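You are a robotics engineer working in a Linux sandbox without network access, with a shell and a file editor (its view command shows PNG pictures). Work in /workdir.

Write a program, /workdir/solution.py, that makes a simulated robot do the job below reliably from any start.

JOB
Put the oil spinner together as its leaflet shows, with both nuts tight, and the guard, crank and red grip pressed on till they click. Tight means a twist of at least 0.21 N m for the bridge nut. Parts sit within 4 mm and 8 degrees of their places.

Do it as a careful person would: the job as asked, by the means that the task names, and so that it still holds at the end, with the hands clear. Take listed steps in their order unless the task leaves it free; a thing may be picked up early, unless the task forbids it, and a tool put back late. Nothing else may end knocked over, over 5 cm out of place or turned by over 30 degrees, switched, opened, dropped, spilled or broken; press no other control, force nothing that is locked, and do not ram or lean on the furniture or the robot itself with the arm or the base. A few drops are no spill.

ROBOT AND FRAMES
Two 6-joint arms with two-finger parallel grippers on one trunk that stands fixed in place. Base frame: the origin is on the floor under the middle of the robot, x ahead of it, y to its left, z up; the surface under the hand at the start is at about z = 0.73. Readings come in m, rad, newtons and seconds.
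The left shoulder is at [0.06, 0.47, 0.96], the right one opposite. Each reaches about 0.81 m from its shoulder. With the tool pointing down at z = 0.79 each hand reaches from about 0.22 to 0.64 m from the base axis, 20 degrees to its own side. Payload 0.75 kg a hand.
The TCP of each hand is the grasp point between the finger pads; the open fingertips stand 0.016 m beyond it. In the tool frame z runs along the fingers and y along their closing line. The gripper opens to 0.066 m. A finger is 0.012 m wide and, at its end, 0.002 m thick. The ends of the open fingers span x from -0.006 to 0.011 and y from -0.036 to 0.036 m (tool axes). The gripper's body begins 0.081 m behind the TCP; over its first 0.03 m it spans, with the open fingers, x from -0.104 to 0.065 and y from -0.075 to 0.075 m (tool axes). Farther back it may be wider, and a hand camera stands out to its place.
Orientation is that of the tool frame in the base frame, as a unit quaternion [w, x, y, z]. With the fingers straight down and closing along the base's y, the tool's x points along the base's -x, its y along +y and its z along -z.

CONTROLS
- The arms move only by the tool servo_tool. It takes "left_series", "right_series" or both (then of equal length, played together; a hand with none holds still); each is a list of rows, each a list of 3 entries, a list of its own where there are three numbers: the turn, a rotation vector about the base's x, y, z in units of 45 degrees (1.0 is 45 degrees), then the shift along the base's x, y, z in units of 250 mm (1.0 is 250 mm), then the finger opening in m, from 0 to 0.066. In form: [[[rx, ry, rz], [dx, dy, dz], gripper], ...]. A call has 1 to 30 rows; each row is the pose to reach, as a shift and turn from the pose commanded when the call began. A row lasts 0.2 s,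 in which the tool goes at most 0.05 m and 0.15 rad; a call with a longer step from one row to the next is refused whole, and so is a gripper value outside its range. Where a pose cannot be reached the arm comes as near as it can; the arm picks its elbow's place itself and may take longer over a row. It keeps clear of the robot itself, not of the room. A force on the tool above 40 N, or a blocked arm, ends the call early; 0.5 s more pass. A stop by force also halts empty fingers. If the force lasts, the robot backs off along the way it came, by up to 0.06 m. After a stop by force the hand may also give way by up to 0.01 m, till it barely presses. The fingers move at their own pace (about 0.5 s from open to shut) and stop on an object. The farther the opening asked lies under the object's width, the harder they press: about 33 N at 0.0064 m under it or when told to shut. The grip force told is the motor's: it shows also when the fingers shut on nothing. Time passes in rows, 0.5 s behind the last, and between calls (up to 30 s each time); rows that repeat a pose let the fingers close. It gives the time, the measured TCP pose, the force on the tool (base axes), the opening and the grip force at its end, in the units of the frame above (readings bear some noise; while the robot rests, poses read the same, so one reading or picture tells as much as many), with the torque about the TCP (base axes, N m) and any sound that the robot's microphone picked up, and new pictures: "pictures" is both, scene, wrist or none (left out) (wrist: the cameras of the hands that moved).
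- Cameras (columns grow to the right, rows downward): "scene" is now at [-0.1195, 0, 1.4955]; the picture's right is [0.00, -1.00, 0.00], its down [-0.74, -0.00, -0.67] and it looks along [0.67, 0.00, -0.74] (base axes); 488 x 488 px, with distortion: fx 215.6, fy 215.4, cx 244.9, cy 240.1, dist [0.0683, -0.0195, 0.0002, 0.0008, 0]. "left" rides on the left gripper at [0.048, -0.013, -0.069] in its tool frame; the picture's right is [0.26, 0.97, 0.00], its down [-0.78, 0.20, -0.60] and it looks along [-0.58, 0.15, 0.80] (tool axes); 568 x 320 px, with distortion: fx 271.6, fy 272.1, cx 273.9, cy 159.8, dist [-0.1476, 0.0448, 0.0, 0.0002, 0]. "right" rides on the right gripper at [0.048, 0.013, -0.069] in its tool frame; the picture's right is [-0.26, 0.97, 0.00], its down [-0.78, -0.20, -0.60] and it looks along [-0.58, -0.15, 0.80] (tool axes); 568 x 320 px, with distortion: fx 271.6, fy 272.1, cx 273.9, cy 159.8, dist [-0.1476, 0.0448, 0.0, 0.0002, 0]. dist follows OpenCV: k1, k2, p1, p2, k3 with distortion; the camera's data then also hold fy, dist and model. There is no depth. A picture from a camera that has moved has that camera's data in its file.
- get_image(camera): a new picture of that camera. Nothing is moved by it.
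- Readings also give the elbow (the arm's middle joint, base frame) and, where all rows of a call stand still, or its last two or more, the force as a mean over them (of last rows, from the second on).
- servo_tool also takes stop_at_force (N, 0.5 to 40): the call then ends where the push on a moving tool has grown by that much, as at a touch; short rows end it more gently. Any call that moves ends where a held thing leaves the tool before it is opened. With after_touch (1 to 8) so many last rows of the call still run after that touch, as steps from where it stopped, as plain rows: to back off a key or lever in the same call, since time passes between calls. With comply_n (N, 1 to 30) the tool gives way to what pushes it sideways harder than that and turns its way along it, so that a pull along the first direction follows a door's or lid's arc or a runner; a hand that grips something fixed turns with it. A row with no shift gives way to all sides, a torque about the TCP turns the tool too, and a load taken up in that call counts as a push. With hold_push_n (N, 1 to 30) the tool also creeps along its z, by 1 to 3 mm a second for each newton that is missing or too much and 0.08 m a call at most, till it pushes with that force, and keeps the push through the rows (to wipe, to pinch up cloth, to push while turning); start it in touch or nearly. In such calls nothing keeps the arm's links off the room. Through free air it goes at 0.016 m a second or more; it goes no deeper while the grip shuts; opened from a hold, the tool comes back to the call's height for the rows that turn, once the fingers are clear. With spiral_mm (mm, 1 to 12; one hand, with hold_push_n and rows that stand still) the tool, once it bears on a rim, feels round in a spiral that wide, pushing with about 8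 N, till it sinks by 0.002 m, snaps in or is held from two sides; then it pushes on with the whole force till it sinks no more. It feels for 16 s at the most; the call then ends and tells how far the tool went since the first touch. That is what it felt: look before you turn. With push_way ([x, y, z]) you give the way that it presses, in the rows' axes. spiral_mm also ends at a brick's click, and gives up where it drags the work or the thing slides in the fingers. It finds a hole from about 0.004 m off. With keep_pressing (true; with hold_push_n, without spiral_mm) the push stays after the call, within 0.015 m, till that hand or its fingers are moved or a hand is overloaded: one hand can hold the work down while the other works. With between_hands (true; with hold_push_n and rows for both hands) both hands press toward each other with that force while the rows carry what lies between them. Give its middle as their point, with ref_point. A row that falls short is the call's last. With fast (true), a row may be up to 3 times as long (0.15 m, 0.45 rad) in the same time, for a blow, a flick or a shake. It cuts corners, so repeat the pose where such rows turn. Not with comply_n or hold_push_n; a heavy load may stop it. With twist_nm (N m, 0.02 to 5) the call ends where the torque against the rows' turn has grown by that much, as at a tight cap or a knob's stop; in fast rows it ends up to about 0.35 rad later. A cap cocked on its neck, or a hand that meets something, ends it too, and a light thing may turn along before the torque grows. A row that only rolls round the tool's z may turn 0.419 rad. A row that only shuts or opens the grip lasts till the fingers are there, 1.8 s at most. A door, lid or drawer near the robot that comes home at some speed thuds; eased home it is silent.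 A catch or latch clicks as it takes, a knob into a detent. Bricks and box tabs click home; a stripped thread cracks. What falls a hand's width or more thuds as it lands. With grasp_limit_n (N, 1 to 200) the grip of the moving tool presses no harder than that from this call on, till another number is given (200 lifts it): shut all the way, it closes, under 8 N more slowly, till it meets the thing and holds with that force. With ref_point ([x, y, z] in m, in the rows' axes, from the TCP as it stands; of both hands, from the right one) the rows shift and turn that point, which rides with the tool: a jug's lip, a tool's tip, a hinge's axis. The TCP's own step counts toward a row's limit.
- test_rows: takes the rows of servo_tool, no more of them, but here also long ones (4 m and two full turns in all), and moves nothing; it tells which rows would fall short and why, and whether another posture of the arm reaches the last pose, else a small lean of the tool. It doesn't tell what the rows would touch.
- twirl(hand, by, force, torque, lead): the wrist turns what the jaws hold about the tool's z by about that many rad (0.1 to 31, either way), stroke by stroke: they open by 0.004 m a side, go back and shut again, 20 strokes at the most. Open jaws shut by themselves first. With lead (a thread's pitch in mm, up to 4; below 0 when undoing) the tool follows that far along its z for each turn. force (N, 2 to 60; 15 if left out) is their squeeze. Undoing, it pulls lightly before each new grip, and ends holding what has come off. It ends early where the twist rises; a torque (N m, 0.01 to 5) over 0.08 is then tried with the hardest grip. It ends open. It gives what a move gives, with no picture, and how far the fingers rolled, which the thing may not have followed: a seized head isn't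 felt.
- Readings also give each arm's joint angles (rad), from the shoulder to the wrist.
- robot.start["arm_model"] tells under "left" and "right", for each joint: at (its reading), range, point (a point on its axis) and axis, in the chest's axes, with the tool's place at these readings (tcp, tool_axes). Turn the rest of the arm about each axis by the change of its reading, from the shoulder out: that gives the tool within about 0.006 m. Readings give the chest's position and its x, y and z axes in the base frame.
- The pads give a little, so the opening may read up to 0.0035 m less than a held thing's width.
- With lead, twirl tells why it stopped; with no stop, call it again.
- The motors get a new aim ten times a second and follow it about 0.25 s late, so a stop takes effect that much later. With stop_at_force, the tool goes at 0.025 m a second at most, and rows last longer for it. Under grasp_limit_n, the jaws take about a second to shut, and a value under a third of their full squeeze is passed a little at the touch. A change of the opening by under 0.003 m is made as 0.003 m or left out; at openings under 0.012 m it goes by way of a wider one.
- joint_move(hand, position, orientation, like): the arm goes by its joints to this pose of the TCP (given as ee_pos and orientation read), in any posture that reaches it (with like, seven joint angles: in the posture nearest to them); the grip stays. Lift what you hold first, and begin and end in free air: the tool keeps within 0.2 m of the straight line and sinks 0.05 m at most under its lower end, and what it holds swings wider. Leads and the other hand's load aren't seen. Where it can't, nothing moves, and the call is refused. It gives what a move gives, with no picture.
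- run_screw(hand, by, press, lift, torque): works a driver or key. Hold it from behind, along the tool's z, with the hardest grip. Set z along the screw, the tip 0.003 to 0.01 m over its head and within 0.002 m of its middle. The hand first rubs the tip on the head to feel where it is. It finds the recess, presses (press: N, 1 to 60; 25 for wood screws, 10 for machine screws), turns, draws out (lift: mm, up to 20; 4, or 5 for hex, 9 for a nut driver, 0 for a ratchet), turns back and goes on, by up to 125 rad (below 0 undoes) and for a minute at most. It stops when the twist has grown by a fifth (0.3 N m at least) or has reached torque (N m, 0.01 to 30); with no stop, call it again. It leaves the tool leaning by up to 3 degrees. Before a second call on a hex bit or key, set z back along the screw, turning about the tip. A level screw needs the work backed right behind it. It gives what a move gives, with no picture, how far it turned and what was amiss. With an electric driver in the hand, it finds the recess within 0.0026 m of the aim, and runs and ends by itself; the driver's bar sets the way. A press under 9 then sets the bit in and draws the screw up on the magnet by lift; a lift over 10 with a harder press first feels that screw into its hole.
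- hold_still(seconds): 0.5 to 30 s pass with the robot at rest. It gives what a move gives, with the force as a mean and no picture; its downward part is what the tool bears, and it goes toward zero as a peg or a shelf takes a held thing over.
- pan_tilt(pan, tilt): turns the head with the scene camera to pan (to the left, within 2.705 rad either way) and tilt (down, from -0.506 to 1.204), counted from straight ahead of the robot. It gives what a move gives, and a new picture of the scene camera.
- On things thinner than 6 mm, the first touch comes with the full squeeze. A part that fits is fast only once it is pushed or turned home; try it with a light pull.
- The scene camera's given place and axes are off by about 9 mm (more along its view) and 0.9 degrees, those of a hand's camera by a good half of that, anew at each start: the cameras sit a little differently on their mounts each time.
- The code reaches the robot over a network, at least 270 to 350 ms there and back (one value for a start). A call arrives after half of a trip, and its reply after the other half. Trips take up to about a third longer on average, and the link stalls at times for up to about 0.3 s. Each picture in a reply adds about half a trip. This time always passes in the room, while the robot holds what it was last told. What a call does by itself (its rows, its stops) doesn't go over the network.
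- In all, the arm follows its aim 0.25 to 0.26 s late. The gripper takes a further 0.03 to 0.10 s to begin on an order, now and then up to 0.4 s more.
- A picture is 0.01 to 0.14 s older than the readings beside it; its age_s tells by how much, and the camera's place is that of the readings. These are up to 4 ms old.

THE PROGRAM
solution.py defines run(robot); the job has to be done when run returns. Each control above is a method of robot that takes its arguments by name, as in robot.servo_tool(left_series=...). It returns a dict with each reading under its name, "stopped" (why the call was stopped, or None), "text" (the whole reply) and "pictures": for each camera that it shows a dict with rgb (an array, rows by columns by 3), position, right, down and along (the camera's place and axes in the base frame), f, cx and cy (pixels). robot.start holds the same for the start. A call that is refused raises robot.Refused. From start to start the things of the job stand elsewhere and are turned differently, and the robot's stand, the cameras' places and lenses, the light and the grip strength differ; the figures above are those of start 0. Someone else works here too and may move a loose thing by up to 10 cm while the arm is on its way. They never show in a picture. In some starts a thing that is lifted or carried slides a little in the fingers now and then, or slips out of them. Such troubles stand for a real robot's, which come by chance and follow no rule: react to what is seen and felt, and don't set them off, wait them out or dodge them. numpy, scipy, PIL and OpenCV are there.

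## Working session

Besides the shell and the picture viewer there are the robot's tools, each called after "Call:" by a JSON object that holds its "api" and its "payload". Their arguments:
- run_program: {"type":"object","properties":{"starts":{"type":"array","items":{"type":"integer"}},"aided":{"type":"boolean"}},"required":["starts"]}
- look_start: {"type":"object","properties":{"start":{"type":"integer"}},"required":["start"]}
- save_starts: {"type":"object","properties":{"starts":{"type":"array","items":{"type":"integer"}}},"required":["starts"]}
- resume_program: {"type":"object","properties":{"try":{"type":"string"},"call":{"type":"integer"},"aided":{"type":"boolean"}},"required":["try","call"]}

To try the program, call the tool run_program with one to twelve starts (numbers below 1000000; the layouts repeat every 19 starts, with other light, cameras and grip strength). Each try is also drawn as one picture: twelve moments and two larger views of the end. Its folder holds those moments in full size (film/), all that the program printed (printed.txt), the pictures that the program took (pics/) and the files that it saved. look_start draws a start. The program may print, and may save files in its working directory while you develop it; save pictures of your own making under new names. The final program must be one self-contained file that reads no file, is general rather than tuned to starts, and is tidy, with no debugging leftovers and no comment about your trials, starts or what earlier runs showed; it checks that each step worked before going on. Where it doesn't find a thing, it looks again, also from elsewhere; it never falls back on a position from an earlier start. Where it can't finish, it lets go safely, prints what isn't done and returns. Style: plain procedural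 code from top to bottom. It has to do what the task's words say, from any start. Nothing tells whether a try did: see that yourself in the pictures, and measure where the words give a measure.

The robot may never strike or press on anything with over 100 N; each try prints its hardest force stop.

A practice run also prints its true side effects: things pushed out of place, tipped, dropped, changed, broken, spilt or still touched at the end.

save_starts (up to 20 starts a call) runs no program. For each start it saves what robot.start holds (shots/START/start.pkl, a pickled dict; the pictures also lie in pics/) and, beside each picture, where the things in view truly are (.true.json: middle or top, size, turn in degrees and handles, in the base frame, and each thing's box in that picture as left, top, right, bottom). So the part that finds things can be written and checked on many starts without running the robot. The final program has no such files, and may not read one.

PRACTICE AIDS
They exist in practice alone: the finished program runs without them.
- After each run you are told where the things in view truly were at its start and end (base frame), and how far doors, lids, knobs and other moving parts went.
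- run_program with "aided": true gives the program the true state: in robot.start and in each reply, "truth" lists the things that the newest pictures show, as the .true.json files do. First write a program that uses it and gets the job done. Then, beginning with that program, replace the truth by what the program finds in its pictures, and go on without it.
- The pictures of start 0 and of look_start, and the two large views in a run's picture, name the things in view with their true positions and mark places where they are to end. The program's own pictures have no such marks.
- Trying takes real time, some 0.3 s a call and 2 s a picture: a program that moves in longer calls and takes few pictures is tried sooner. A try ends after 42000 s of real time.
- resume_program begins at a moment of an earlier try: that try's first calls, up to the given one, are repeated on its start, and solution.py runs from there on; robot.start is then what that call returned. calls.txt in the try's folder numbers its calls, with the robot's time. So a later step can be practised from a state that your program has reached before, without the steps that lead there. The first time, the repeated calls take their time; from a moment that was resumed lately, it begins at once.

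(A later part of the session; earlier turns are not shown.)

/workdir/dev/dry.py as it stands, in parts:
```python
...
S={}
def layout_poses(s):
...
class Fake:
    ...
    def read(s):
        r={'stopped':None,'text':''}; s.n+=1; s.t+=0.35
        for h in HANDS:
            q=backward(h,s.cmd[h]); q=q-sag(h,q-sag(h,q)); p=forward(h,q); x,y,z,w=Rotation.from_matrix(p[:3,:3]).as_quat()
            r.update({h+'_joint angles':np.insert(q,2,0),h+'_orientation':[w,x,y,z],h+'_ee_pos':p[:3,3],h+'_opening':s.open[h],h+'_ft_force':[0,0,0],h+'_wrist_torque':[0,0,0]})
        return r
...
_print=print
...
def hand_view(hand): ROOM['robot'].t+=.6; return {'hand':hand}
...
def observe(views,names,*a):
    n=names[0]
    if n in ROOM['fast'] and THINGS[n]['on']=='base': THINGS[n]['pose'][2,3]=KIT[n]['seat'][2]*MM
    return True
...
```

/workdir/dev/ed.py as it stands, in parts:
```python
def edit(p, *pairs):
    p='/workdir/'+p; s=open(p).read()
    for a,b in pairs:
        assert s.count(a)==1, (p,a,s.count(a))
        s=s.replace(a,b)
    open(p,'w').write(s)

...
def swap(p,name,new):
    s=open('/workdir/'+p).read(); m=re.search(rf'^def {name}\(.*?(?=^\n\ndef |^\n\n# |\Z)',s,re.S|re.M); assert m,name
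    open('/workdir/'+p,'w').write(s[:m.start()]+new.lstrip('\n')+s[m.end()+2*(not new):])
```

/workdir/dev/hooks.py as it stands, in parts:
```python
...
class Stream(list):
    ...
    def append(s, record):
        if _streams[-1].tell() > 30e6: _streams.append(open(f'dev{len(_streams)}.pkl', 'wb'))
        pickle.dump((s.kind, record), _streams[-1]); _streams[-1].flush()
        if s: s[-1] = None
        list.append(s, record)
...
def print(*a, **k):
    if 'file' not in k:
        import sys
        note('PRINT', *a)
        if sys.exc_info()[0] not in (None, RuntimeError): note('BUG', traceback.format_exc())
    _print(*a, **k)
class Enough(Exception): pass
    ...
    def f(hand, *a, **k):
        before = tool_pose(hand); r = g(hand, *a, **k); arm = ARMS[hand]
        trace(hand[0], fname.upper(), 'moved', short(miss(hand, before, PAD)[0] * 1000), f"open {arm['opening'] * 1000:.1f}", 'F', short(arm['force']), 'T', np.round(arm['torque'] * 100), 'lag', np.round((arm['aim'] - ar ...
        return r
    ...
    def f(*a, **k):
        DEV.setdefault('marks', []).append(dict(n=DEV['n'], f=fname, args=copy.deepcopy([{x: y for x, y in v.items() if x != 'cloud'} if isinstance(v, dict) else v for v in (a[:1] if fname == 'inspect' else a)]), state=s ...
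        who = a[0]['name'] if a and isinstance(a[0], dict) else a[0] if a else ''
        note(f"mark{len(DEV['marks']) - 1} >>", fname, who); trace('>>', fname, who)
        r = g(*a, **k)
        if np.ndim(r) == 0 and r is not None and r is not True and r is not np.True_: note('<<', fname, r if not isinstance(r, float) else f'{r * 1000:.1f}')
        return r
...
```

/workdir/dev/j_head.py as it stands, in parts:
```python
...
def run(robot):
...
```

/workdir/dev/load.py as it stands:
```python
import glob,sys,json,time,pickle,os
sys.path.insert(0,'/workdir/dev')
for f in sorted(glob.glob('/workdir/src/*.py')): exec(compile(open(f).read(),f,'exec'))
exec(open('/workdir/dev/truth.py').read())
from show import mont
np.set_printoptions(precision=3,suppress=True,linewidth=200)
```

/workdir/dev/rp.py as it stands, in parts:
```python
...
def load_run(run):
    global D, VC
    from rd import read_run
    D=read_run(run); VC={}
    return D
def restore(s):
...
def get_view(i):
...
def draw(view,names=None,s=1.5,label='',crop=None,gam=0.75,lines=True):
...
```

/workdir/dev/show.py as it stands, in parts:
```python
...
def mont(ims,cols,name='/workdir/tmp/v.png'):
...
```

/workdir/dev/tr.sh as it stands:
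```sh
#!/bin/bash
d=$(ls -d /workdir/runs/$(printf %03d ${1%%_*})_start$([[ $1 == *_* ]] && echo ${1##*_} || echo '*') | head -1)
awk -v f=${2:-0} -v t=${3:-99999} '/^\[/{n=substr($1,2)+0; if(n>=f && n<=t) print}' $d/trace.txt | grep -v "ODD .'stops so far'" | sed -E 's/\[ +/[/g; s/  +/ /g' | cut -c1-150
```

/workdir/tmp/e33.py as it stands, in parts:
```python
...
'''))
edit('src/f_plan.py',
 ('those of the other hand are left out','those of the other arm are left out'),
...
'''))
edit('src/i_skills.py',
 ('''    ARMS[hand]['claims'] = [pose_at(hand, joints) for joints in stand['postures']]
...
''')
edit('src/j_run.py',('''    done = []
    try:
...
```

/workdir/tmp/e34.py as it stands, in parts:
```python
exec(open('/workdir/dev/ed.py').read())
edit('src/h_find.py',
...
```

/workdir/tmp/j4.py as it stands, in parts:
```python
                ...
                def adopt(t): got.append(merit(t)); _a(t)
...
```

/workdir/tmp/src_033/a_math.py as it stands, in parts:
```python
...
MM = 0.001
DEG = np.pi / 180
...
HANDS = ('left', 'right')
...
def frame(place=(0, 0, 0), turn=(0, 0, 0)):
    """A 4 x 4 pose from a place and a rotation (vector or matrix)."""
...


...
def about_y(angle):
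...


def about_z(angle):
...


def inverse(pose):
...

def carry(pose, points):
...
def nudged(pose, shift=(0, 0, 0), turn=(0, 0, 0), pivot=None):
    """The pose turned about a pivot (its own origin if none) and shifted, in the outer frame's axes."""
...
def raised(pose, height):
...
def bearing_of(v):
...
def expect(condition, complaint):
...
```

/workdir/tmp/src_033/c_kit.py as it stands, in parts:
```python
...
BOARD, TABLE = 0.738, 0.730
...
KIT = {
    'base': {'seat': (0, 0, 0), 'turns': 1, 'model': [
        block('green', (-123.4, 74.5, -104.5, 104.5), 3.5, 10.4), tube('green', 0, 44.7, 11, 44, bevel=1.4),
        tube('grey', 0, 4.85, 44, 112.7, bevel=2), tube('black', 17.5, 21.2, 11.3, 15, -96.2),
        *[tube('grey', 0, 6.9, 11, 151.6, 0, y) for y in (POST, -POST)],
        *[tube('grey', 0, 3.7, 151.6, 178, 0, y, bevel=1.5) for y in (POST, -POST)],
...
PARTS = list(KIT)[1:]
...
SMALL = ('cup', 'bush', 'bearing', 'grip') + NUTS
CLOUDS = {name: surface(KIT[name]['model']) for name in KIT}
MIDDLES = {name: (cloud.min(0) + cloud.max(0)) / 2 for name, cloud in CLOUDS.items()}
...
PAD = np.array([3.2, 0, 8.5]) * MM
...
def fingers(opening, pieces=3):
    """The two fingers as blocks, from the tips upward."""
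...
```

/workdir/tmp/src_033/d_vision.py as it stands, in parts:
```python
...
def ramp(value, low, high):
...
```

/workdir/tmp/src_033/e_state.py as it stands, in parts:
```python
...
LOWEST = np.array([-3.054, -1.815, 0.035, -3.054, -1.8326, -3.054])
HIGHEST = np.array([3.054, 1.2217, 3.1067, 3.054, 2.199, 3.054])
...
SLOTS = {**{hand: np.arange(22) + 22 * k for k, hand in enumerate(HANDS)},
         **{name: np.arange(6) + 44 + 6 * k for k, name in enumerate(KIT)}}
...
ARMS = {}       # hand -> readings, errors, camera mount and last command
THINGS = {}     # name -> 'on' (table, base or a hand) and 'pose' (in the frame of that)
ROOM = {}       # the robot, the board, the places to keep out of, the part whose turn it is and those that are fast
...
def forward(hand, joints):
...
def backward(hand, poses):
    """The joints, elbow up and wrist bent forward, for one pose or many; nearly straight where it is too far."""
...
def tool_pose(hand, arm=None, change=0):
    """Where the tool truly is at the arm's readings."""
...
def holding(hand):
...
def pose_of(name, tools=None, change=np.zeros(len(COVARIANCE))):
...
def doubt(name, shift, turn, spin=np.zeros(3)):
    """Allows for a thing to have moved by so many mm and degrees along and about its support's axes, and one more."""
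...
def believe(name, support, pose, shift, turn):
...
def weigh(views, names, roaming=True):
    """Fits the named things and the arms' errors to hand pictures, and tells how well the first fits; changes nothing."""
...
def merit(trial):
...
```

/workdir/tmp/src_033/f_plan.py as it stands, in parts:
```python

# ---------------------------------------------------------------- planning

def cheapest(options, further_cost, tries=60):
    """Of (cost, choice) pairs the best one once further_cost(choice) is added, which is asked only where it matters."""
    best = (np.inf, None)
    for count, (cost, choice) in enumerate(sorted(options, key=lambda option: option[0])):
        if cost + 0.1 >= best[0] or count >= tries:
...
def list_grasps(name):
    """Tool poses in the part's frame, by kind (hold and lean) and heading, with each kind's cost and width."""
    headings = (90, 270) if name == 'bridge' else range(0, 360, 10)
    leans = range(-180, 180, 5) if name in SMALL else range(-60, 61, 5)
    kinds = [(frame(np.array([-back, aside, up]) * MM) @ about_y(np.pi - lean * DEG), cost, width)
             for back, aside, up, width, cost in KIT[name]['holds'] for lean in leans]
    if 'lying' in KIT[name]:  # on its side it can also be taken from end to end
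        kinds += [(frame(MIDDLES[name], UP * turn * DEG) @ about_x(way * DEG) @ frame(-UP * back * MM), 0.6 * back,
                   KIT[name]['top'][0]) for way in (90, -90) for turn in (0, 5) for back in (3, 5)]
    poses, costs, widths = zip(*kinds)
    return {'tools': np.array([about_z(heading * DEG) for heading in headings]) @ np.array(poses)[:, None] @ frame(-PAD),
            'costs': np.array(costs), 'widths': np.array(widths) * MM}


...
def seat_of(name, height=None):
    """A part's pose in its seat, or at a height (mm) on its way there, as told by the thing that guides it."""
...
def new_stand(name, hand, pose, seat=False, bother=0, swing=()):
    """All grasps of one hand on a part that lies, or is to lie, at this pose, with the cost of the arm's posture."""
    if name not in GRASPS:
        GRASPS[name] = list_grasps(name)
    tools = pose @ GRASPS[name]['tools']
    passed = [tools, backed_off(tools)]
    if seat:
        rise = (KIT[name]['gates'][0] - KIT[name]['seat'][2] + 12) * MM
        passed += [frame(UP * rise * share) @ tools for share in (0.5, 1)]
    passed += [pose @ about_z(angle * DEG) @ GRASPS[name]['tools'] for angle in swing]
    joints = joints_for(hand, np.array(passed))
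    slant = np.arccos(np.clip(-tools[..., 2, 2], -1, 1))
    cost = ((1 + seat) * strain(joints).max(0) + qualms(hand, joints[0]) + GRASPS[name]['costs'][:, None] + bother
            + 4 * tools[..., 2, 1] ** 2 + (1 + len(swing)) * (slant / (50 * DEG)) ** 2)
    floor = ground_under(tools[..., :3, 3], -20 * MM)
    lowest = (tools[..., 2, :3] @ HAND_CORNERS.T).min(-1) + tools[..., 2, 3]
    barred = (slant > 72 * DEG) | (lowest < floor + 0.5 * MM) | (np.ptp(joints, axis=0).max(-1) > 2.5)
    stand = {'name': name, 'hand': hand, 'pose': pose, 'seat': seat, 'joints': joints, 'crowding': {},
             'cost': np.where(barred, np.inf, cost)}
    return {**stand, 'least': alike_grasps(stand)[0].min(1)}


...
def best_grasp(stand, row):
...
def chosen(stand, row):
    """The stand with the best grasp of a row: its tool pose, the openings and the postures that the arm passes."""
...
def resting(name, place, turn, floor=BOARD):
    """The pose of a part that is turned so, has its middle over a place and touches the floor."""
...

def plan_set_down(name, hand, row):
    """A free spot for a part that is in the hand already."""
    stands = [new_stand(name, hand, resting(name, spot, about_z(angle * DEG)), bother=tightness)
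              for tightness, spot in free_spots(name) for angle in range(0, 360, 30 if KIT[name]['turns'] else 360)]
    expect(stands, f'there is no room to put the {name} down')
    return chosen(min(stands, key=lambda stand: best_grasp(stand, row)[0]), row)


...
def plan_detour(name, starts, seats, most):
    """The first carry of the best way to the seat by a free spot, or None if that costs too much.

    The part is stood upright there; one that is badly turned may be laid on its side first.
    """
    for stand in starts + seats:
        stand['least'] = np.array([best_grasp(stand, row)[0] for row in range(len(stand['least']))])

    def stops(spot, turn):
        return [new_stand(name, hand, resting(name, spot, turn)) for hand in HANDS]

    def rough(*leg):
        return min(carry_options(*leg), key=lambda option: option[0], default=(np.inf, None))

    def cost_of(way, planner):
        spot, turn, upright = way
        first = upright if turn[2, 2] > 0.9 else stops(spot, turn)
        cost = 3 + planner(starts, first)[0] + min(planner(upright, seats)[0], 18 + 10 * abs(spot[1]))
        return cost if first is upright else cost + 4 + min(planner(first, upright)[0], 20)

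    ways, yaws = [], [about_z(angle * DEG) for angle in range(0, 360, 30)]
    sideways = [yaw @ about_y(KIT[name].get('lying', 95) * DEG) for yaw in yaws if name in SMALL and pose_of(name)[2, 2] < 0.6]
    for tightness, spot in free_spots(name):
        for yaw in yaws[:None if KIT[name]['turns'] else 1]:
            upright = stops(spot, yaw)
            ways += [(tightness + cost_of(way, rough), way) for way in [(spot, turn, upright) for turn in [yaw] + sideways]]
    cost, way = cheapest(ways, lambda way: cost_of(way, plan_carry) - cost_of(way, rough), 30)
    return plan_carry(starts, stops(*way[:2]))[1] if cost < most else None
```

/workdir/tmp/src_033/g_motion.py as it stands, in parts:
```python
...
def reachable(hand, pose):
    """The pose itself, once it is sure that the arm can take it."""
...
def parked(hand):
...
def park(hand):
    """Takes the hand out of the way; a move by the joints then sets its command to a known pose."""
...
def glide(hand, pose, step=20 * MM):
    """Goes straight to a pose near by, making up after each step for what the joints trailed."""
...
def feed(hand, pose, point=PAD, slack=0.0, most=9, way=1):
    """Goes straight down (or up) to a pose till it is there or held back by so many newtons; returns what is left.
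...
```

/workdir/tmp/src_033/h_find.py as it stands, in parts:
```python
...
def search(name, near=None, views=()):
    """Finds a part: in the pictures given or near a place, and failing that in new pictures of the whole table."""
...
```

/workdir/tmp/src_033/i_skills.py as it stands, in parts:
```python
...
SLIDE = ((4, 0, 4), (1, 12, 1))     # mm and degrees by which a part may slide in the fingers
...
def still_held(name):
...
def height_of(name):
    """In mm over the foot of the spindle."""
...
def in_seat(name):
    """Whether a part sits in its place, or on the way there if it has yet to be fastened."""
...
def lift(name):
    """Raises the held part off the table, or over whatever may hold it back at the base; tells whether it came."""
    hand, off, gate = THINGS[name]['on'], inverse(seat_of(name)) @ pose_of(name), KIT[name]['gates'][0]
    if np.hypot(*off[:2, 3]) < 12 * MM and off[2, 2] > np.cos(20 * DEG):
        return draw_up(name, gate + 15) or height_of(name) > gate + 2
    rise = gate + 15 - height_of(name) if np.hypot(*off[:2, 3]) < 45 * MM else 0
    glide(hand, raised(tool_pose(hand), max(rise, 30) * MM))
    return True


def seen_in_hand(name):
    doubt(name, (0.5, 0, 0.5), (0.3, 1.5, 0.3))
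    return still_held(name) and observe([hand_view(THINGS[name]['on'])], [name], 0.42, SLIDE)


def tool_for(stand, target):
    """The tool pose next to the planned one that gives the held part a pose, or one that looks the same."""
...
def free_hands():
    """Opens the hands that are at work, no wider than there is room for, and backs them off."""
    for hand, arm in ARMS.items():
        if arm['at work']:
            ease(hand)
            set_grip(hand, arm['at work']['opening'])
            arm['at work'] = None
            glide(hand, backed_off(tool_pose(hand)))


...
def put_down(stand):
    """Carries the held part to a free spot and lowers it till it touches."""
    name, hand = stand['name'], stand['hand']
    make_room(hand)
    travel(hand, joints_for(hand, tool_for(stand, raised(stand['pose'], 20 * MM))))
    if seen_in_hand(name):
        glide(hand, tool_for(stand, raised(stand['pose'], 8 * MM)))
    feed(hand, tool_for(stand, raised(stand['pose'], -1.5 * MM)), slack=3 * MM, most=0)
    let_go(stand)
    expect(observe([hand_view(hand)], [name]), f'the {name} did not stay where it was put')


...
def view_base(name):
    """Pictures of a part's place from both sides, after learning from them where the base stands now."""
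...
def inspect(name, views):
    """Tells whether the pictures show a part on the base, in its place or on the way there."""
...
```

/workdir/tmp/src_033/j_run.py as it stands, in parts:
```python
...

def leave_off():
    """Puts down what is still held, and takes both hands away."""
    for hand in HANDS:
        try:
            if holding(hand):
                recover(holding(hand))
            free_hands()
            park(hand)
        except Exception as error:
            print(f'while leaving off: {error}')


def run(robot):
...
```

```bash
cd /workdir && cat > tmp/j5.py <<'P'
exec(open('/workdir/dev/rp.py').read().split("if __name__")[0])
sys.path.insert(0,'/workdir/dev')
load_run('33_132'); ims=[]
for k in (245,246):
  o=D['obs'][k]
  for sh,ro,sp in ((0,0,0),(1.5,0,8),(4,0,0),(4,12,0),(4,0,12),(8,0,0)):
    VC.clear(); restore(o['before']); views=[get_view(i) for i in o['views']]
    doubt('crank',(sh,0,sh),(0,ro,0),THINGS['crank']['pose'][:3,2]*sp)
    t=weigh(views,['crank']); print(k,sh,ro,sp,round(merit(t),2),round(t['surprise']),np.round(t['change'][SLOTS['crank']]*([1000]*3+[57.3]*3),1))
    adopt(t)
    if k==245: ims.append(draw(views[0],['crank'],2.5,f'{sh},{ro},{sp}',420))
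mont(ims,3)
P
OMP_NUM_THREADS=1 timeout 550 python tmp/j5.py;  dev/tr.sh 33_132 1378 1388
```

```text
245 0 0 0 0.32 8 [-1.4 -0.1 -0.2  0.1 10.5 -0. ]
245 1.5 0 8 0.32 11 [-1.9  0.   2.1  1.4 12.2  2.8]
245 4 0 0 0.33 13 [-3.  -0.1  5.8 -0.  13.7  0.9]
245 4 12 0 0.38 4 [-2.9  0.   5.9 -0.2 15.1  0.1]
245 4 0 12 0.31 12 [-4.  -0.   7.5  4.2 11.5  4.8]
245 8 0 0 0.39 10 [-4.9 -0.1 10.1 -0.1 12.1  0.4]
246 0 0 0 0.2 12 [-0.7 -0.1 -0.  -0.2 14.8  1.3]
246 1.5 0 8 0.29 15 [-1.2 -0.   1.8 -5.9 15.7 -5. ]
246 4 0 0 0.36 13 [-4.2  0.   8.4 -0.  12.7 -0. ]
246 4 12 0 0.4 5 [-3.2  0.1  7.  -0.1 15.4 -0.4]
246 4 0 12 0.31 8 [-3.8 -0.2  5.7  7.3  9.   8.4]
246 8 0 0 0.47 11 [-5.2  0.  11.3 -0.  12.9  0.2]
[1379] r glide want [3.4 2.2 -10.4] miss [-0.2 -0.7 -1.2] 0.2d z=36.6 F [-3.6 -0.8 3.5] 
[1380] r glide want [3.6 2.9 -9.2] miss [0.3 -0.8 -0.8] 0.0d z=26.6 F [-4.2 0.0 1.9] 
[1381] r glide want [3.1 3.0 -9.7] miss [1.4 -1.0 -0.4] 0.2d z=16.5 F [-4.5 -0.6 3.9] 
[1383] r settle want [-1.2 0.3 -3.8] miss [0.1 0.5 -0.0] 0.2d z=12.9 F [1.1 0.1 1.2] 
[1384] r SET_GRIP moved [-0.2 -0.3 -0.4] open 26.9 F [1.3 -0.3 3.1] T [-16. 3. 0.] lag [0 11 4 -15 2 11]
[1385] r glide want [0.0 0.0 15.0] miss [-1.5 0.6 0.4] 0.1d z=14.9 F [5.0 -0.2 -6.1] 
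[1386] r glide want [1.5 -0.6 14.6] miss [0.0 1.0 0.7] 0.4d z=30.2 F [5.2 -0.3 -5.9] 
[1387] >> recover crank
[1388] r glide want [0.0 0.0 15.0] miss [-0.1 0.1 -1.1] 0.3d z=44.0 F [4.7 -0.5 -5.6] 
```

View /workdir/tmp/v.png

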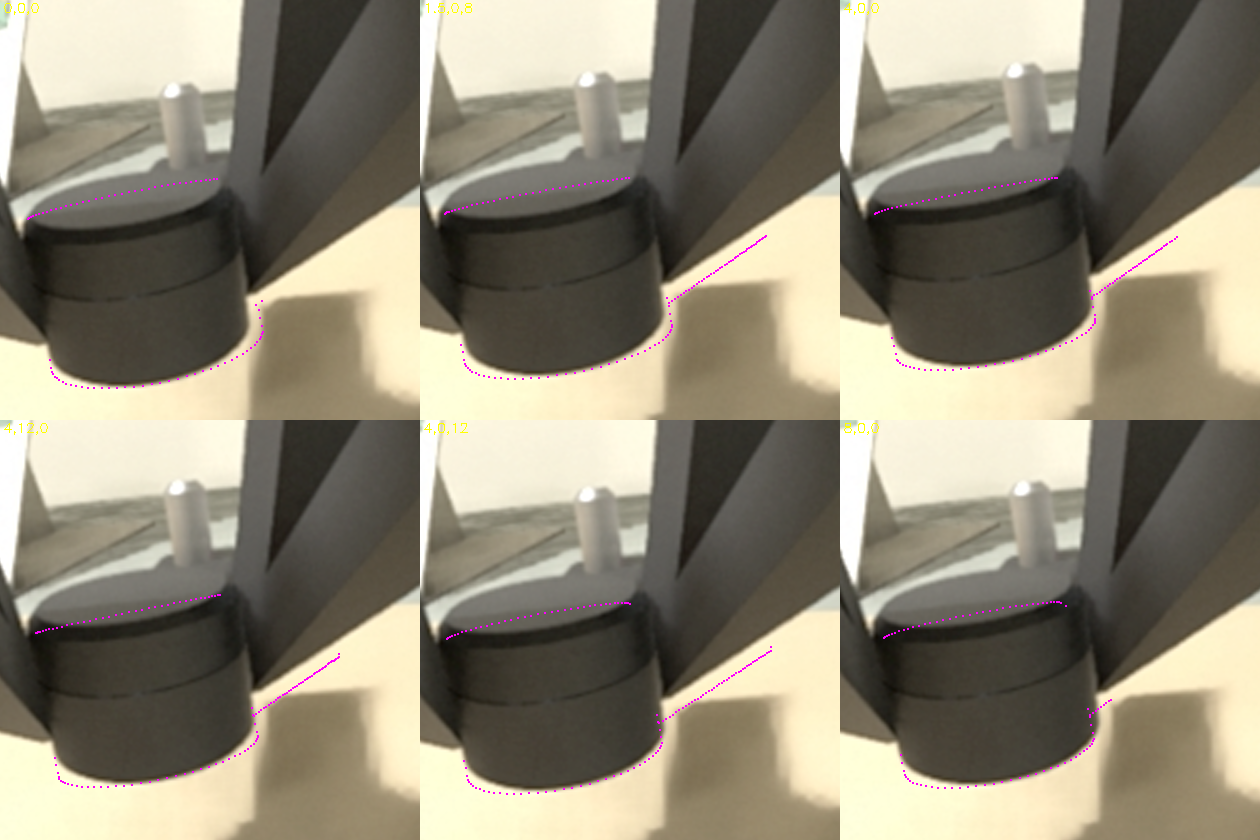

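```bash
cd /workdir && cat > tmp/e35.py <<'P'
exec(open('/workdir/dev/ed.py').read())
edit('src/f_plan.py',
 ('''    return {'tools': np.array([about_z(heading * DEG) for heading in headings]) @ np.array(poses)[:, None] @ frame(-PAD),
            'costs': np.array(costs), 'widths': np.array(widths) * MM}
''','''    pads = np.array([about_z(heading * DEG) for heading in headings]) @ np.array(poses)[:, None]
    costs = np.array(costs)[:, None]
    if name == 'crank':  # fingers that close low down and across its arm would turn it
        costs = costs + 3 * ramp(np.abs(pads[..., 0, 1]), 0.35, 0.65) ** 2 * (pads[..., 2, 3] < 18 * MM)
    return {'tools': pads @ frame(-PAD), 'costs': costs, 'widths': np.array(widths) * MM}
'''),
 ("GRASPS[name]['costs'][:, None] + bother","GRASPS[name]['costs'] + bother"),
 ("with each kind's cost and width.","with their costs and widths."))
swap('src/f_plan.py','plan_set_down','''def plan_set_down(stand):
    """A free spot for the part that is held with a stand's grasp: upright, or else tilted as it is at that stand."""
    name, hand, row, pose = stand['name'], stand['hand'], stand['row'], stand['pose']
    turns = [(0, yaw) for yaw in YAWS[:None if KIT[name]['turns'] else 1]]
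    turns += [(4, yaw @ frame(turn=pose[:3, :3])) for yaw in YAWS if pose[2, 2] < 0.97]
    stands = [new_stand(name, hand, resting(name, spot, turn), bother=tightness + cost)
              for tightness, spot in free_spots(name) for cost, turn in turns]
    expect(stands, f'there is no room to put the {name} down')
    return chosen(min(stands, key=lambda each: best_grasp(each, row)[0]), row)
''')
edit('src/f_plan.py',
 ('''planning

def cheapest''','''planning

YAWS = [about_z(angle * DEG) for angle in range(0, 360, 30)]


def cheapest'''),
 ('''    ways, yaws = [], [about_z(angle * DEG) for angle in range(0, 360, 30)]
    sideways = [yaw @ about_y(KIT[name].get('lying', 95) * DEG) for yaw in yaws if name in SMALL and pose_of(name)[2, 2] < 0.6]
''','''    ways, badly_turned = [], name in SMALL and pose_of(name)[2, 2] < 0.6
    sideways = [yaw @ about_y(KIT[name].get('lying', 95) * DEG) for yaw in YAWS if badly_turned]
'''),
 ('for yaw in yaws[:None','for yaw in YAWS[:None'))
edit('src/i_skills.py',
 ('''    rise = gate + 15 - height_of(name) if np.hypot(*off[:2, 3]) < 45 * MM else 0
    glide(hand, raised(tool_pose(hand), max(rise, 30) * MM))
''','''    level = BOARD + (gate + 15 if np.hypot(*off[:2, 3]) < 45 * MM else 30) * MM
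    rise = level - carry(pose_of(name), CLOUDS[name])[:, 2].min()
    if rise > 10 * MM:
        glide(hand, raised(tool_pose(hand), rise))
'''),
 ('''def seen_in_hand(name):
    doubt(name, (0.5, 0, 0.5), (0.3, 1.5, 0.3))
    return still_held(name) and observe([hand_view(THINGS[name]['on'])], [name], 0.42, SLIDE)
''','''def seen_in_hand(name):
    """Looks at the held part. One picture cannot tell well how far a small part has tilted, only where it has slid."""
    doubt(name, (0.5, 0, 0.5), (0.3, 1.5, 0.3))
    jump = (SLIDE[0], 1) if name in SMALL else SLIDE
    return still_held(name) and observe([hand_view(THINGS[name]['on'])], [name], 0.42, jump)
'''),
 ('''    """Opens the hands that are at work, no wider than there is room for, and backs them off."""
    for hand, arm in ARMS.items():
        if arm['at work']:
''','''    """Opens the hands that are at work and bear no part, no wider than there is room for, and backs them off."""
    for hand, arm in ARMS.items():
        if arm['at work'] and not holding(hand):
'''),
 ('''        glide(hand, tool_for(stand, raised(stand['pose'], 8 * MM)))
    feed(hand, tool_for(stand, raised(stand['pose'], -1.5 * MM)), slack=3 * MM, most=0)
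''','''        glide(hand, reachable(hand, tool_for(stand, raised(stand['pose'], 8 * MM))))
    feed(hand, reachable(hand, tool_for(stand, raised(stand['pose'], -1.5 * MM))), slack=3 * MM, most=0)
'''))
swap('src/i_skills.py','recover','''def get_clear_of(name):
    """Takes the hands off a part, which is first put down if it hangs in the fingers. Its place is then unsure."""
    if name in THINGS:
        if still_held(name) and not (name in ROOM['fast'] or in_seat(name)) and lift(name):
            put_down(plan_set_down(ARMS[THINGS[name]['on']]['at work']))
        ROOM['last seen'] = pose_of(name)
        del THINGS[name]
    free_hands()


def recover(name):
    """After a mishap, gets the hands clear of a part and finds it again."""
    get_clear_of(name)
    on_base = inverse(pose_of('base')) @ ROOM['last seen']
    views = view_base(name)
    if np.hypot(*(on_base[:2, 3] / MM - KIT[name]['seat'][:2])) < 40:
        believe(name, 'base', on_base, 1, 1)
        if inspect(name, views) or name in ROOM['fast']:
            return
    search(name, carry(ROOM['last seen'], MIDDLES[name]))
''')
swap('src/j_run.py','leave_off','''def leave_off():
    """Puts down what is still held, and takes both hands away; each hand gets a second go."""
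    for hand in HANDS * 2:
        try:
            if holding(hand):
                get_clear_of(holding(hand))
            free_hands()
            if not parked(hand):
                park(hand)
        except Exception as error:
            print(f'while leaving off: {error}')
''')
P
python tmp/e35.py && export OMP_NUM_THREADS=1 && (timeout 575 python dev/dry.py 38 39 40 41 42 43 44 45 46 47 -v > tmp/o1.txt 2>&1 & timeout 575 python dev/dry.py 48 49 50 51 52 53 54 55 56 -v > tmp/o2.txt 2>&1; wait); cat tmp/o1.txt tmp/o2.txt | grep -a "layout\|PRINT\|  crank\|  grip\|Error\|REFUSED" | grep -av "put together" | cut -c1-170
```

```text
layout 0 38 [433.  20.]
  grip 4s R h0,26 [az117 t37 b1.03 g3/29] [az70 t50 b1.85 g18/16] via1 [ 468. -350.]
  crank 0s R h0,13 [az-104 t25 b1.62 g5/30] [az20 t25 b0.64 g12/30] seat
  grip 0s R h0,26 [az90 t35 b1.63 g17/30] [az50 t35 b0.74 g13/30] seat
layout 1 39 [483.  70.]
  grip 5s R h0,26 [az-77 t37 b1.75 g3/11] [az120 t45 b1.23 g13/12] via1 [408. -90.]
  crank 0s R h0,13 [az34 t45 b2.29 g5/16] [az30 t45 b0.73 g13/30] seat
  grip 0s L h0,26 [az-50 t30 b0.73 g17/18] [az-40 t30 b0.77 g13/30] seat
layout 2 40 [583.  20.]
  grip 6s R h0,26 [az51 t5 b0.89 g4/30] [az0 t5 b1.84 g5/22] via0 [ 372. -300.]
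  grip 5s R h0,26 [az180 t35 b1.19 g2/13] [az-30 t50 b1.25 g18/18] via1 [ 618. -310.]
  crank 4s R h0,13 [az-175 t5 b1.14 g6/30] [az110 t5 b1.71 g6/30] via1 [ 428. -333.]
  crank 0s R h0,13 [az110 t55 b1.54 g5/14] [az20 t55 b0.59 g12/30] seat
  grip 0s R h0,26 [az-30 t60 b1.28 g18/11] [az40 t60 b0.44 g14/23] seat
layout 3 41 [433. 120.]
  grip 6s R h0,26 [az-45 t39 b1.54 g2/15] [az-40 t50 b0.66 g13/14] via1 [348. -30.]
  crank 0s R h0,13 [az-99 t50 b0.93 g5/15] [az30 t50 b0.64 g12/30] seat
  grip 0s L h0,26 [az-40 t10 b0.92 g18/17] [az-40 t10 b0.73 g13/30] seat
layout 4 42 [482. -30.]
  grip 5s R h3,17 [az-112 t23 b1.20 g4/13] [az-135 t7 b1.28 g5/30] via0 [ 517. -384.]
  grip 5s R h0,26 [az90 t40 b1.39 g2/17] [az70 t45 b1.64 g18/17] via1 [ 517. -400.]
  crank 0s R h0,13 [az134 t20 b1.65 g5/30] [az20 t20 b0.66 g12/30] seat
  grip 0s R h0,26 [az-50 t30 b1.63 g17/30] [az40 t30 b0.66 g13/30] seat
layout 5 43 [433. -30.]
  grip 5s R h0,26 [az-26 t34 b2.49 g2/18] [az120 t50 b1.20 g18/16] via1 [ 468. -370.]
  crank 0s R h0,13 [az-48 t25 b2.19 g5/25] [az-10 t25 b0.70 g12/30] seat
  grip 0s R h0,26 [az-40 t25 b1.80 g18/30] [az50 t25 b0.68 g13/30] seat
layout 6 44 [533.  70.]
  grip 6s R h3,16 [az-28 t23 b0.75 g3/29] [az12 t16 b1.21 g4/15] via0 [440. -66.]
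  grip 6s R h0,26 [az120 t35 b1.05 g2/17] [az0 t50 b1.25 g18/25] via1 [368.   0.]
  crank 0s R h0,13 [az-58 t50 b1.55 g5/15] [az30 t50 b0.59 g12/30] seat
  grip 0s L h0,26 [az-10 t35 b1.28 g17/30] [az-40 t35 b0.67 g13/30] seat
layout 7 45 [583. 120.]
  grip 5s R h0,26 [az-10 t38 b1.20 g2/13] [az30 t50 b0.95 g14/16] via1 [428.  90.]
  crank 5s R h0,13 [az28 t5 b1.21 g6/30] [az100 t5 b0.90 g6/30] via1 [417. -50.]
  crank 0s L h0,13 [az-70 t30 b0.98 g4/30] [az-10 t30 b0.73 g12/30] seat
  grip 0s L h0,26 [az20 t40 b1.25 g17/30] [az-30 t40 b0.69 g13/30] seat
layout 8 46 [583.  20.]
  grip 7s R h3,17 [az-14 t40 b0.71 g3/24] [az-43 t21 b0.97 g4/30] via0 [ 637. -336.]
  grip 5s R h0,26 [az60 t35 b1.21 g2/12] [az-40 t50 b1.23 g18/18] via1 [ 628. -350.]
  crank 0s R h0,13 [az-73 t50 b1.40 g5/15] [az20 t50 b0.56 g12/30] seat
  grip 0s R h0,26 [az-40 t60 b1.25 g18/11] [az50 t60 b0.53 g14/23] seat
layout 9 47 [533.  70.]
  grip 5s R h0,26 [az-10 t38 b1.51 g3/18] [az130 t45 b0.88 g11/12] via1 [428. -80.]
  crank 0s R h0,21 [az51 t50 b2.14 g13/23] [az50 t50 b0.60 g13/30] seat
  grip 0s L h0,26 [az-50 t35 b0.92 g17/30] [az-40 t35 b0.67 g13/30] seat
layout 10 48 [583.  20.]
  grip 5s R h0,26 [az42 t15 b0.97 g6/20] [az120 t15 b1.44 g4/18] via0 [ 387. -134.]
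  grip 5s L h0,26 [az-60 t35 b0.92 g2/19] [az-110 t50 b1.20 g18/16] via1 [498. 340.]
  crank 0s R h0,13 [az52 t55 b1.92 g5/14] [az20 t55 b0.69 g12/30] seat
  grip 0s L h0,26 [az-100 t55 b1.35 g18/19] [az-30 t55 b0.63 g14/28] seat
layout 11 49 [483.  70.]
  grip 5s R h0,26 [az-81 t29 b0.68 g1/12] [az110 t55 b1.34 g18/9] via1 [418. -90.]
  crank 0s R h0,13 [az121 t50 b1.63 g5/23] [az20 t50 b0.69 g12/30] seat
  grip 0s L h0,26 [az-50 t30 b0.79 g17/11] [az-40 t30 b0.85 g13/30] seat
layout 12 50 [583.  20.]
  grip 5s R h0,26 [az32 t35 b1.35 g8/11] [az10 t50 b1.29 g18/16] via1 [418.   0.]
  crank 0s R h0,13 [az32 t50 b2.13 g5/15] [az30 t50 b0.62 g12/30] seat
  grip 0s L h0,26 [az-10 t55 b1.27 g18/27] [az-30 t55 b0.59 g14/28] seat
layout 13 51 [583.  20.]
  grip 6s R h0,26 [az43 t14 b0.84 g4/30] [az-60 t15 b1.57 g4/22] via0 [ 450. -276.]
  grip 5s R h0,26 [az120 t30 b1.41 g2/13] [az90 t55 b1.71 g18/13] via1 [ 458. -290.]
  crank 0s R h0,13 [az63 t55 b1.88 g5/14] [az20 t55 b0.70 g12/30] seat
  grip 0s R h0,26 [az110 t60 b1.40 g18/11] [az50 t60 b0.54 g14/23] seat
layout 14 52 [483.  70.]
  grip 5s R h0,26 [az63 t41 b1.90 g2/20] [az130 t45 b1.12 g12/12] via1 [398. -80.]
  crank 0s R h0,13 [az19 t45 b2.36 g5/8] [az20 t45 b0.59 g13/30] seat
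  grip 0s L h0,26 [az-50 t30 b0.89 g17/19] [az-40 t30 b0.79 g13/30] seat
layout 15 53 [533. -30.]
  grip 5s R h0,26 [az-1 t44 b2.21 g3/9] [az-50 t40 b1.42 g17/27] via1 [ 578. -390.]
  crank 0s R h0,13 [az-159 t30 b0.78 g5/13] [az20 t30 b0.68 g13/30] seat
  grip 0s R h0,26 [az-70 t45 b1.16 g17/30] [az40 t45 b0.77 g13/30] seat
layout 16 54 [483.  20.]
  grip 5s R h0,26 [az-27 t34 b1.83 g2/14] [az130 t50 b1.18 g18/15] via1 [308.  10.]
  crank 0s R h0,13 [az-7 t40 b2.25 g5/21] [az10 t40 b0.72 g13/30] seat
  grip 0s L h0,26 [az-20 t35 b1.48 g17/21] [az-40 t35 b0.67 g13/30] seat
layout 17 55 [533.  70.]
  grip 5s R h0,26 [az-109 t32 b0.85 g3/16] [az110 t55 b1.25 g9/9] via1 [438. -90.]
  crank 0s R h0,13 [az-59 t50 b1.63 g5/15] [az20 t50 b0.48 g12/30] seat
  grip 0s L h0,26 [az-60 t35 b0.85 g17/20] [az-40 t35 b0.73 g13/30] seat
layout 18 56 [582. -30.]
  grip 4s R h0,26 [az62 t17 b0.72 g2/25] [az-90 t20 b1.84 g4/16] via0 [ 397. -384.]
  grip 4s R h0,26 [az90 t45 b1.89 g2/14] [az50 t40 b1.27 g17/30] via1 [ 627. -410.]
  crank 0s R h0,13 [az17 t45 b2.02 g5/8] [az20 t45 b0.80 g13/30] seat
  grip 0s R h0,26 [az60 t50 b1.20 g18/25] [az40 t50 b0.56 g14/30] seat
```

```bash
cd /workdir && cat > dev/chaos.py <<'P'
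# dry run with injected faults
exec(open('/workdir/dev/dry.py').read().split("V='-v'")[0])
V=False
LOG=[]
def say(*a): LOG.append(' '.join(str(x) for x in a))
def chance(p): return S.get('armed') and S['rng'].random()<p
def at_base(n,pose):
    off=inverse(seat_of(n))@pose; return np.hypot(*off[:2,3])<12*MM and off[2,3]/MM+KIT[n]['seat'][2]<KIT[n]['gates'][0]
def released(n,why):
    pose=pose_of(n); low=carry(pose,CLOUDS[n])[:,2].min()-BOARD
    if at_base(n,pose): S['true'][n]=seat_of(n); S['onbase'].add(n); return
    S['onbase'].discard(n)
    if low>12*MM and why=='opened': say(f'  DROP {n} from {low/MM:.0f}',[f.name for f in traceback.extract_stack()[2:-3]])
    S['true'][n]=resting(n,carry(pose,MIDDLES[n]),frame(turn=pose[:3,:3]) if n in SMALL and pose[2,2]<.8 else about_z(bearing_of(pose[:3,0])))
_sv=Fake.servo_tool
def servo(s,**k):
    h=[h for h in HANDS if h+'_series' in k][0]; rows=k[h+'_series']; stop=None; n=holding(h)
    if n and S['held'].get(h)==n and rows[-1][2]>0.003: released(n,'opened'); S['held'][h]=None
    if chance(.008) and len(rows)>3: stop='blocked'; k[h+'_series']=rows[:S['rng'].integers(1,len(rows))]
    r=_sv(s,**k); r['stopped']=stop
    q=backward(h,s.cmd[h]); c=np.clip(q,LOWEST,HIGHEST)
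    if np.linalg.norm((forward(h,c)-s.cmd[h])[:3,3])>3*MM: s.cmd[h]=forward(h,c); r={**s.read(),'out of reach':'x'}
    if rows[-1][2]==0 and k.get('grasp_limit_n')==200: S['held'][h]=ARMS[h]['at work']['name']
    if n and S['held'].get(h)==n and 'take' in [f.name for f in traceback.extract_stack()] and chance(.05):
        released(n,'slipped'); S['held'][h]=None; r['stopped']='left the tool'; r['text']='left the tool'
    return r
Fake.servo_tool=servo
_ob=observe
def observe(views,names,*a):
    n=names[0]
    if chance(.03): return False
    if THINGS[n]['on'] in HANDS and not at_base(n,pose_of(n)) and chance(.06):
        a=S['rng'].uniform(6,25)*S['rng'].choice([-1,1]); say(f'  pivot {n} {a:.0f}')
        THINGS[n]['pose']=nudged(THINGS[n]['pose'],turn=(0,a*DEG,0),pivot=PAD)
    return _ob(views,names)
def spot(name,*a): return [] if name in S['onbase'] else [(0.9,S['true'][name])]
def inspect(name,views):
    if name not in S['onbase']: return False
    believe(name,'base',inverse(pose_of('base'))@seat_of(name),1,1); return not chance(.03)
_in=install
def install(*a,**k): S['armed']=True; _in(*a,**k); S['armed']=False
_ph=press_home
def press_home(name,hands,point): ROOM['fast'].add(name)
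for s in [int(a) for a in sys.argv[1:] if a[0]!='-']:
    LOG.clear(); S.update(seed=1,rng=np.random.default_rng(s),s=s%19,true=layout_poses(s),sw=[],armed=False,held={},onbase=set()); t=time.time(); r=Fake()
    for n in KIT:
        if n not in S['true']: S['true'][n]=resting(n,S['true']['base'][:2,3]+(-.1,-.33),np.eye(4))
    run(r); open(f'/workdir/tmp/chaos_{s}.txt','w').write('\n'.join(LOG)+'\n')
    ps=[l for l in LOG if 'PRINT' in l]; worst=max(PARTS,key=lambda n:sum(f'PRINT {n}:' in l for l in ps))
    _print(s,s%19,'ok' if 'put together' in LOG[-1] else 'FAILED',len(ps)-1,'mishaps; most',worst,sum(f'PRINT {worst}:' in l for l in ps),[l[:150] for l in LOG if 'DROP' in l or 'REFUSED' in l or 'giving up' in l],f'{time.time()-t:.0f}s',flush=True)
P
export OMP_NUM_THREADS=1; (timeout 1700 python dev/chaos.py $(seq 190 208) > tmp/o1.txt 2>&1 & timeout 1700 python dev/chaos.py $(seq 209 227) > tmp/o2.txt 2>&1; wait); cat tmp/o1.txt tmp/o2.txt | cut -c1-330
```

```text
Still running in the background as job /tmp/bash_jobs.1000/60b1301135ec (pid 3238).
```

```bash
cd /workdir && sleep 200; cat tmp/o1.txt tmp/o2.txt | cut -c1-330
```

```text
190 0 FAILED 16 mishaps; most right nut 9 ["  PRINT giving up: the right nut does not go home ['install', 'install']"] 61s
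191 1 FAILED 10 mishaps; most right nut 9 ["  PRINT giving up: the right nut does not go home ['install', 'install']"] 51s
192 2 FAILED 22 mishaps; most right nut 8 ["  PRINT giving up: the right nut does not go home ['install', 'install']"] 98s
193 3 FAILED 15 mishaps; most right nut 10 ["  PRINT giving up: the right nut is not to be seen at the base ['install', 'install']"] 48s
194 4 FAILED 20 mishaps; most right nut 8 ["  PRINT giving up: the right nut does not go home ['install', 'install']"] 77s
195 5 FAILED 33 mishaps; most bridge 21 ["  PRINT giving up: no hand has room to handle the bridge ['install', 'install']"] 63s
196 6 FAILED 14 mishaps; most right nut 9 ["  PRINT giving up: the right nut does not go home ['install', 'install']"] 58s
197 7 FAILED 15 mishaps; most right nut 8 ["  PRINT giving up: the right nut does not go home ['install', 'install']"] 57s
198 8 FAILED 14 mishaps; most right nut 9 ["  PRINT giving up: the right nut does not go home ['install', 'install']"] 76s
199 9 FAILED 19 mishaps; most right nut 9 ["  PRINT giving up: the right nut does not go home ['install', 'install']"] 67s
200 10 FAILED 16 mishaps; most right nut 10 ["  PRINT giving up: the right nut does not go home ['install', 'install']"] 66s
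201 11 FAILED 20 mishaps; most right nut 12 ["  PRINT giving up: the right nut does not go home ['install', 'install']"] 54s
202 12 FAILED 13 mishaps; most right nut 10 ["  PRINT giving up: the right nut is not where it was ['install', 'install']"] 49s
203 13 FAILED 22 mishaps; most right nut 10 ["  PRINT giving up: the right arm stopped short: left the tool ['install', 'install']"] 84s
204 14 FAILED 18 mishaps; most right nut 9 ["  PRINT giving up: the right nut is not to be seen at the base ['install', 'install']"] 69s
205 15 FAILED 13 mishaps; most right nut 9 ["  PRINT giving up: the right nut is not to be seen at the base ['install', 'install']"] 46s
206 16 FAILED 15 mishaps; most right nut 10 ["  PRINT giving up: the right arm stopped short: blocked ['install', 'install']"] 48s
207 17 FAILED 21 mishaps; most right nut 8 ["  PRINT giving up: the right nut is not to be seen at the base ['install', 'install']"] 60s
208 18 FAILED 16 mishaps; most right nut 8 ["  PRINT giving up: the right nut is not to be seen at the base ['install', 'install']"] 85s
209 0 FAILED 16 mishaps; most right nut 9 ["  PRINT giving up: the right arm stopped short: blocked ['install', 'install']"] 56s
210 1 FAILED 13 mishaps; most right nut 9 ["  PRINT giving up: the right nut is not where it was ['install', 'install']"] 51s
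211 2 FAILED 29 mishaps; most right nut 9 ["  PRINT giving up: the right nut does not go home ['install', 'install']"] 104s
212 3 FAILED 23 mishaps; most right nut 11 ["  PRINT giving up: the right nut does not go home ['install', 'install']"] 73s
213 4 FAILED 21 mishaps; most right nut 9 ["  PRINT giving up: the right nut does not go home ['install', 'install']"] 74s
214 5 FAILED 20 mishaps; most right nut 9 ["  PRINT giving up: the right nut does not go home ['install', 'install']"] 71s
215 6 FAILED 12 mishaps; most right nut 8 ["  PRINT giving up: the right nut does not go home ['install', 'install']"] 50s
216 7 FAILED 21 mishaps; most right nut 10 ["  PRINT giving up: the right arm stopped short: blocked ['install', 'install']"] 64s
217 8 FAILED 11 mishaps; most right nut 7 ["  PRINT giving up: the right nut does not go home ['install', 'install']"] 54s
218 9 FAILED 13 mishaps; most right nut 10 ["  PRINT giving up: the right nut is not where it was ['install', 'install']"] 44s
219 10 FAILED 27 mishaps; most pan 22 ["  PRINT giving up: there is no room to put the pan down ['install', 'install']"] 30s
220 11 FAILED 16 mishaps; most right nut 10 ["  PRINT giving up: the right nut does not go home ['install', 'install']"] 50s
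221 12 FAILED 13 mishaps; most right nut 10 ["  PRINT giving up: the right nut is not where it was ['install', 'install']"] 53s
222 13 FAILED 24 mishaps; most right nut 9 ["  PRINT giving up: the right nut does not go home ['install', 'install']"] 98s
223 14 FAILED 21 mishaps; most right nut 9 ["  PRINT giving up: the right nut does not go home ['install', 'install']"] 94s
224 15 FAILED 27 mishaps; most bridge 21 ["  PRINT giving up: no hand has room to handle the bridge ['install', 'install']"] 33s
225 16 FAILED 23 mishaps; most right nut 9 ["  PRINT giving up: the right nut is not to be seen at the base ['install', 'install']"] 67s
226 17 FAILED 25 mishaps; most cup 22 ["  PRINT giving up: the left arm does not reach so far ['install', 'install']"] 18s
227 18 FAILED 10 mishaps; most right nut 8 ["  PRINT giving up: the right nut is not to be seen at the base ['install', 'install']"] 71s
```

```bash
cd /workdir && for s in 195 224 219 226; do echo == $s; grep -av "far view" tmp/chaos_$s.txt | uniq -c | tail -9 | cut -c1-220; done
```

```text
== 195
      1   PRINT cup: the left arm stopped short: blocked; looking again ['take', 'reach_for', 'glide', 'steer', 'follow', 'send', 'expect']
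      1   PRINT pan: the left arm stopped short: left the tool; looking again ['take', 'lift', 'glide', 'steer', 'follow', 'send', 'expect']
      1   pivot bush 12
      1   pivot basket -7
      1   PRINT bridge: the bridge is not to be seen at the base; looking again ['put_on', 'slide_on', 'pass_gate', 'watch', 'expect']
     20   PRINT bridge: no hand has room to handle the bridge; looking again ['recover', 'get_clear_of', 'plan_set_down', 'chosen', 'expect']
      1   PRINT giving up: no hand has room to handle the bridge ['install', 'install']
      2   PRINT while leaving off: no hand has room to handle the bridge ['get_clear_of', 'plan_set_down', 'chosen', 'expect']
      1   PRINT not done: bridge, right nut, left nut, bearing, crank, grip 
== 224
      1   grip 4s R h0,26 [az6 t40 b2.12 g3/20] [az80 t45 b1.24 g17/30] via1 [ 578. -390.]
      2   PRINT cup: the left arm stopped short: left the tool; looking again ['take', 'lift', 'glide', 'steer', 'follow', 'send', 'expect']
      1   pivot pan 24
      1   PRINT bridge: the right arm stopped short: left the tool; looking again ['take', 'lift', 'glide', 'steer', 'follow', 'send', 'expect']
      1   PRINT bridge: the bridge is not to be seen at the base; looking again ['put_on', 'bring_over', 'watch', 'expect']
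     19   PRINT bridge: no hand has room to handle the bridge; looking again ['recover', 'get_clear_of', 'plan_set_down', 'chosen', 'expect']
      1   PRINT giving up: no hand has room to handle the bridge ['install', 'install']
      2   PRINT while leaving off: no hand has room to handle the bridge ['get_clear_of', 'plan_set_down', 'chosen', 'expect']
      1   PRINT not done: bridge, right nut, left nut, bearing, crank, grip 
== 219
      1   grip 8s R h0,26 [az93 t13 b0.67 g9/20] [az120 t5 b1.38 g5/30] via0 [ 387. -134.]
      1   grip 6s L h0,26 [az-60 t35 b0.87 g2/21] [az-100 t50 b1.34 g18/16] via1 [498. 340.]
      1   pivot cup 11
      1   pivot pan 16
      1   PRINT pan: the pan is not to be seen at the base; looking again ['put_on', 'slide_on', 'pass_gate', 'watch', 'expect']
     21   PRINT pan: there is no room to put the pan down; looking again ['recover', 'get_clear_of', 'plan_set_down', 'expect']
      1   PRINT giving up: there is no room to put the pan down ['install', 'install']
      2   PRINT while leaving off: there is no room to put the pan down ['get_clear_of', 'plan_set_down', 'expect']
      1   PRINT not done: pan, bush, basket, guard, lid, bridge, right nut, left nut, bearing, crank, grip 
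== 226
      1   PRINT cup: the left arm does not reach so far; looking again ['recover', 'get_clear_of', 'put_down', 'reachable', 'expect']
      1   PRINT cup: the left arm stopped short: out of reach; looking again ['recover', 'get_clear_of', 'put_down', 'travel', 'send', 'expect']
      1   PRINT cup: the left arm does not reach so far; looking again ['recover', 'get_clear_of', 'put_down', 'reachable', 'expect']
      1   PRINT cup: the left arm stopped short: out of reach; looking again ['recover', 'get_clear_of', 'put_down', 'travel', 'send', 'expect']
      1   PRINT cup: the left arm does not reach so far; looking again ['recover', 'get_clear_of', 'put_down', 'reachable', 'expect']
      1   PRINT giving up: the left arm does not reach so far ['install', 'install']
      1   PRINT while leaving off: the left arm stopped short: out of reach ['get_clear_of', 'put_down', 'travel', 'send', 'expect']
      1   PRINT while leaving off: the left arm does not reach so far ['get_clear_of', 'put_down', 'reachable', 'expect']
      1   PRINT not done: cup, pan, bush, basket, guard, lid, bridge, right nut, left nut, bearing, crank, grip 
```

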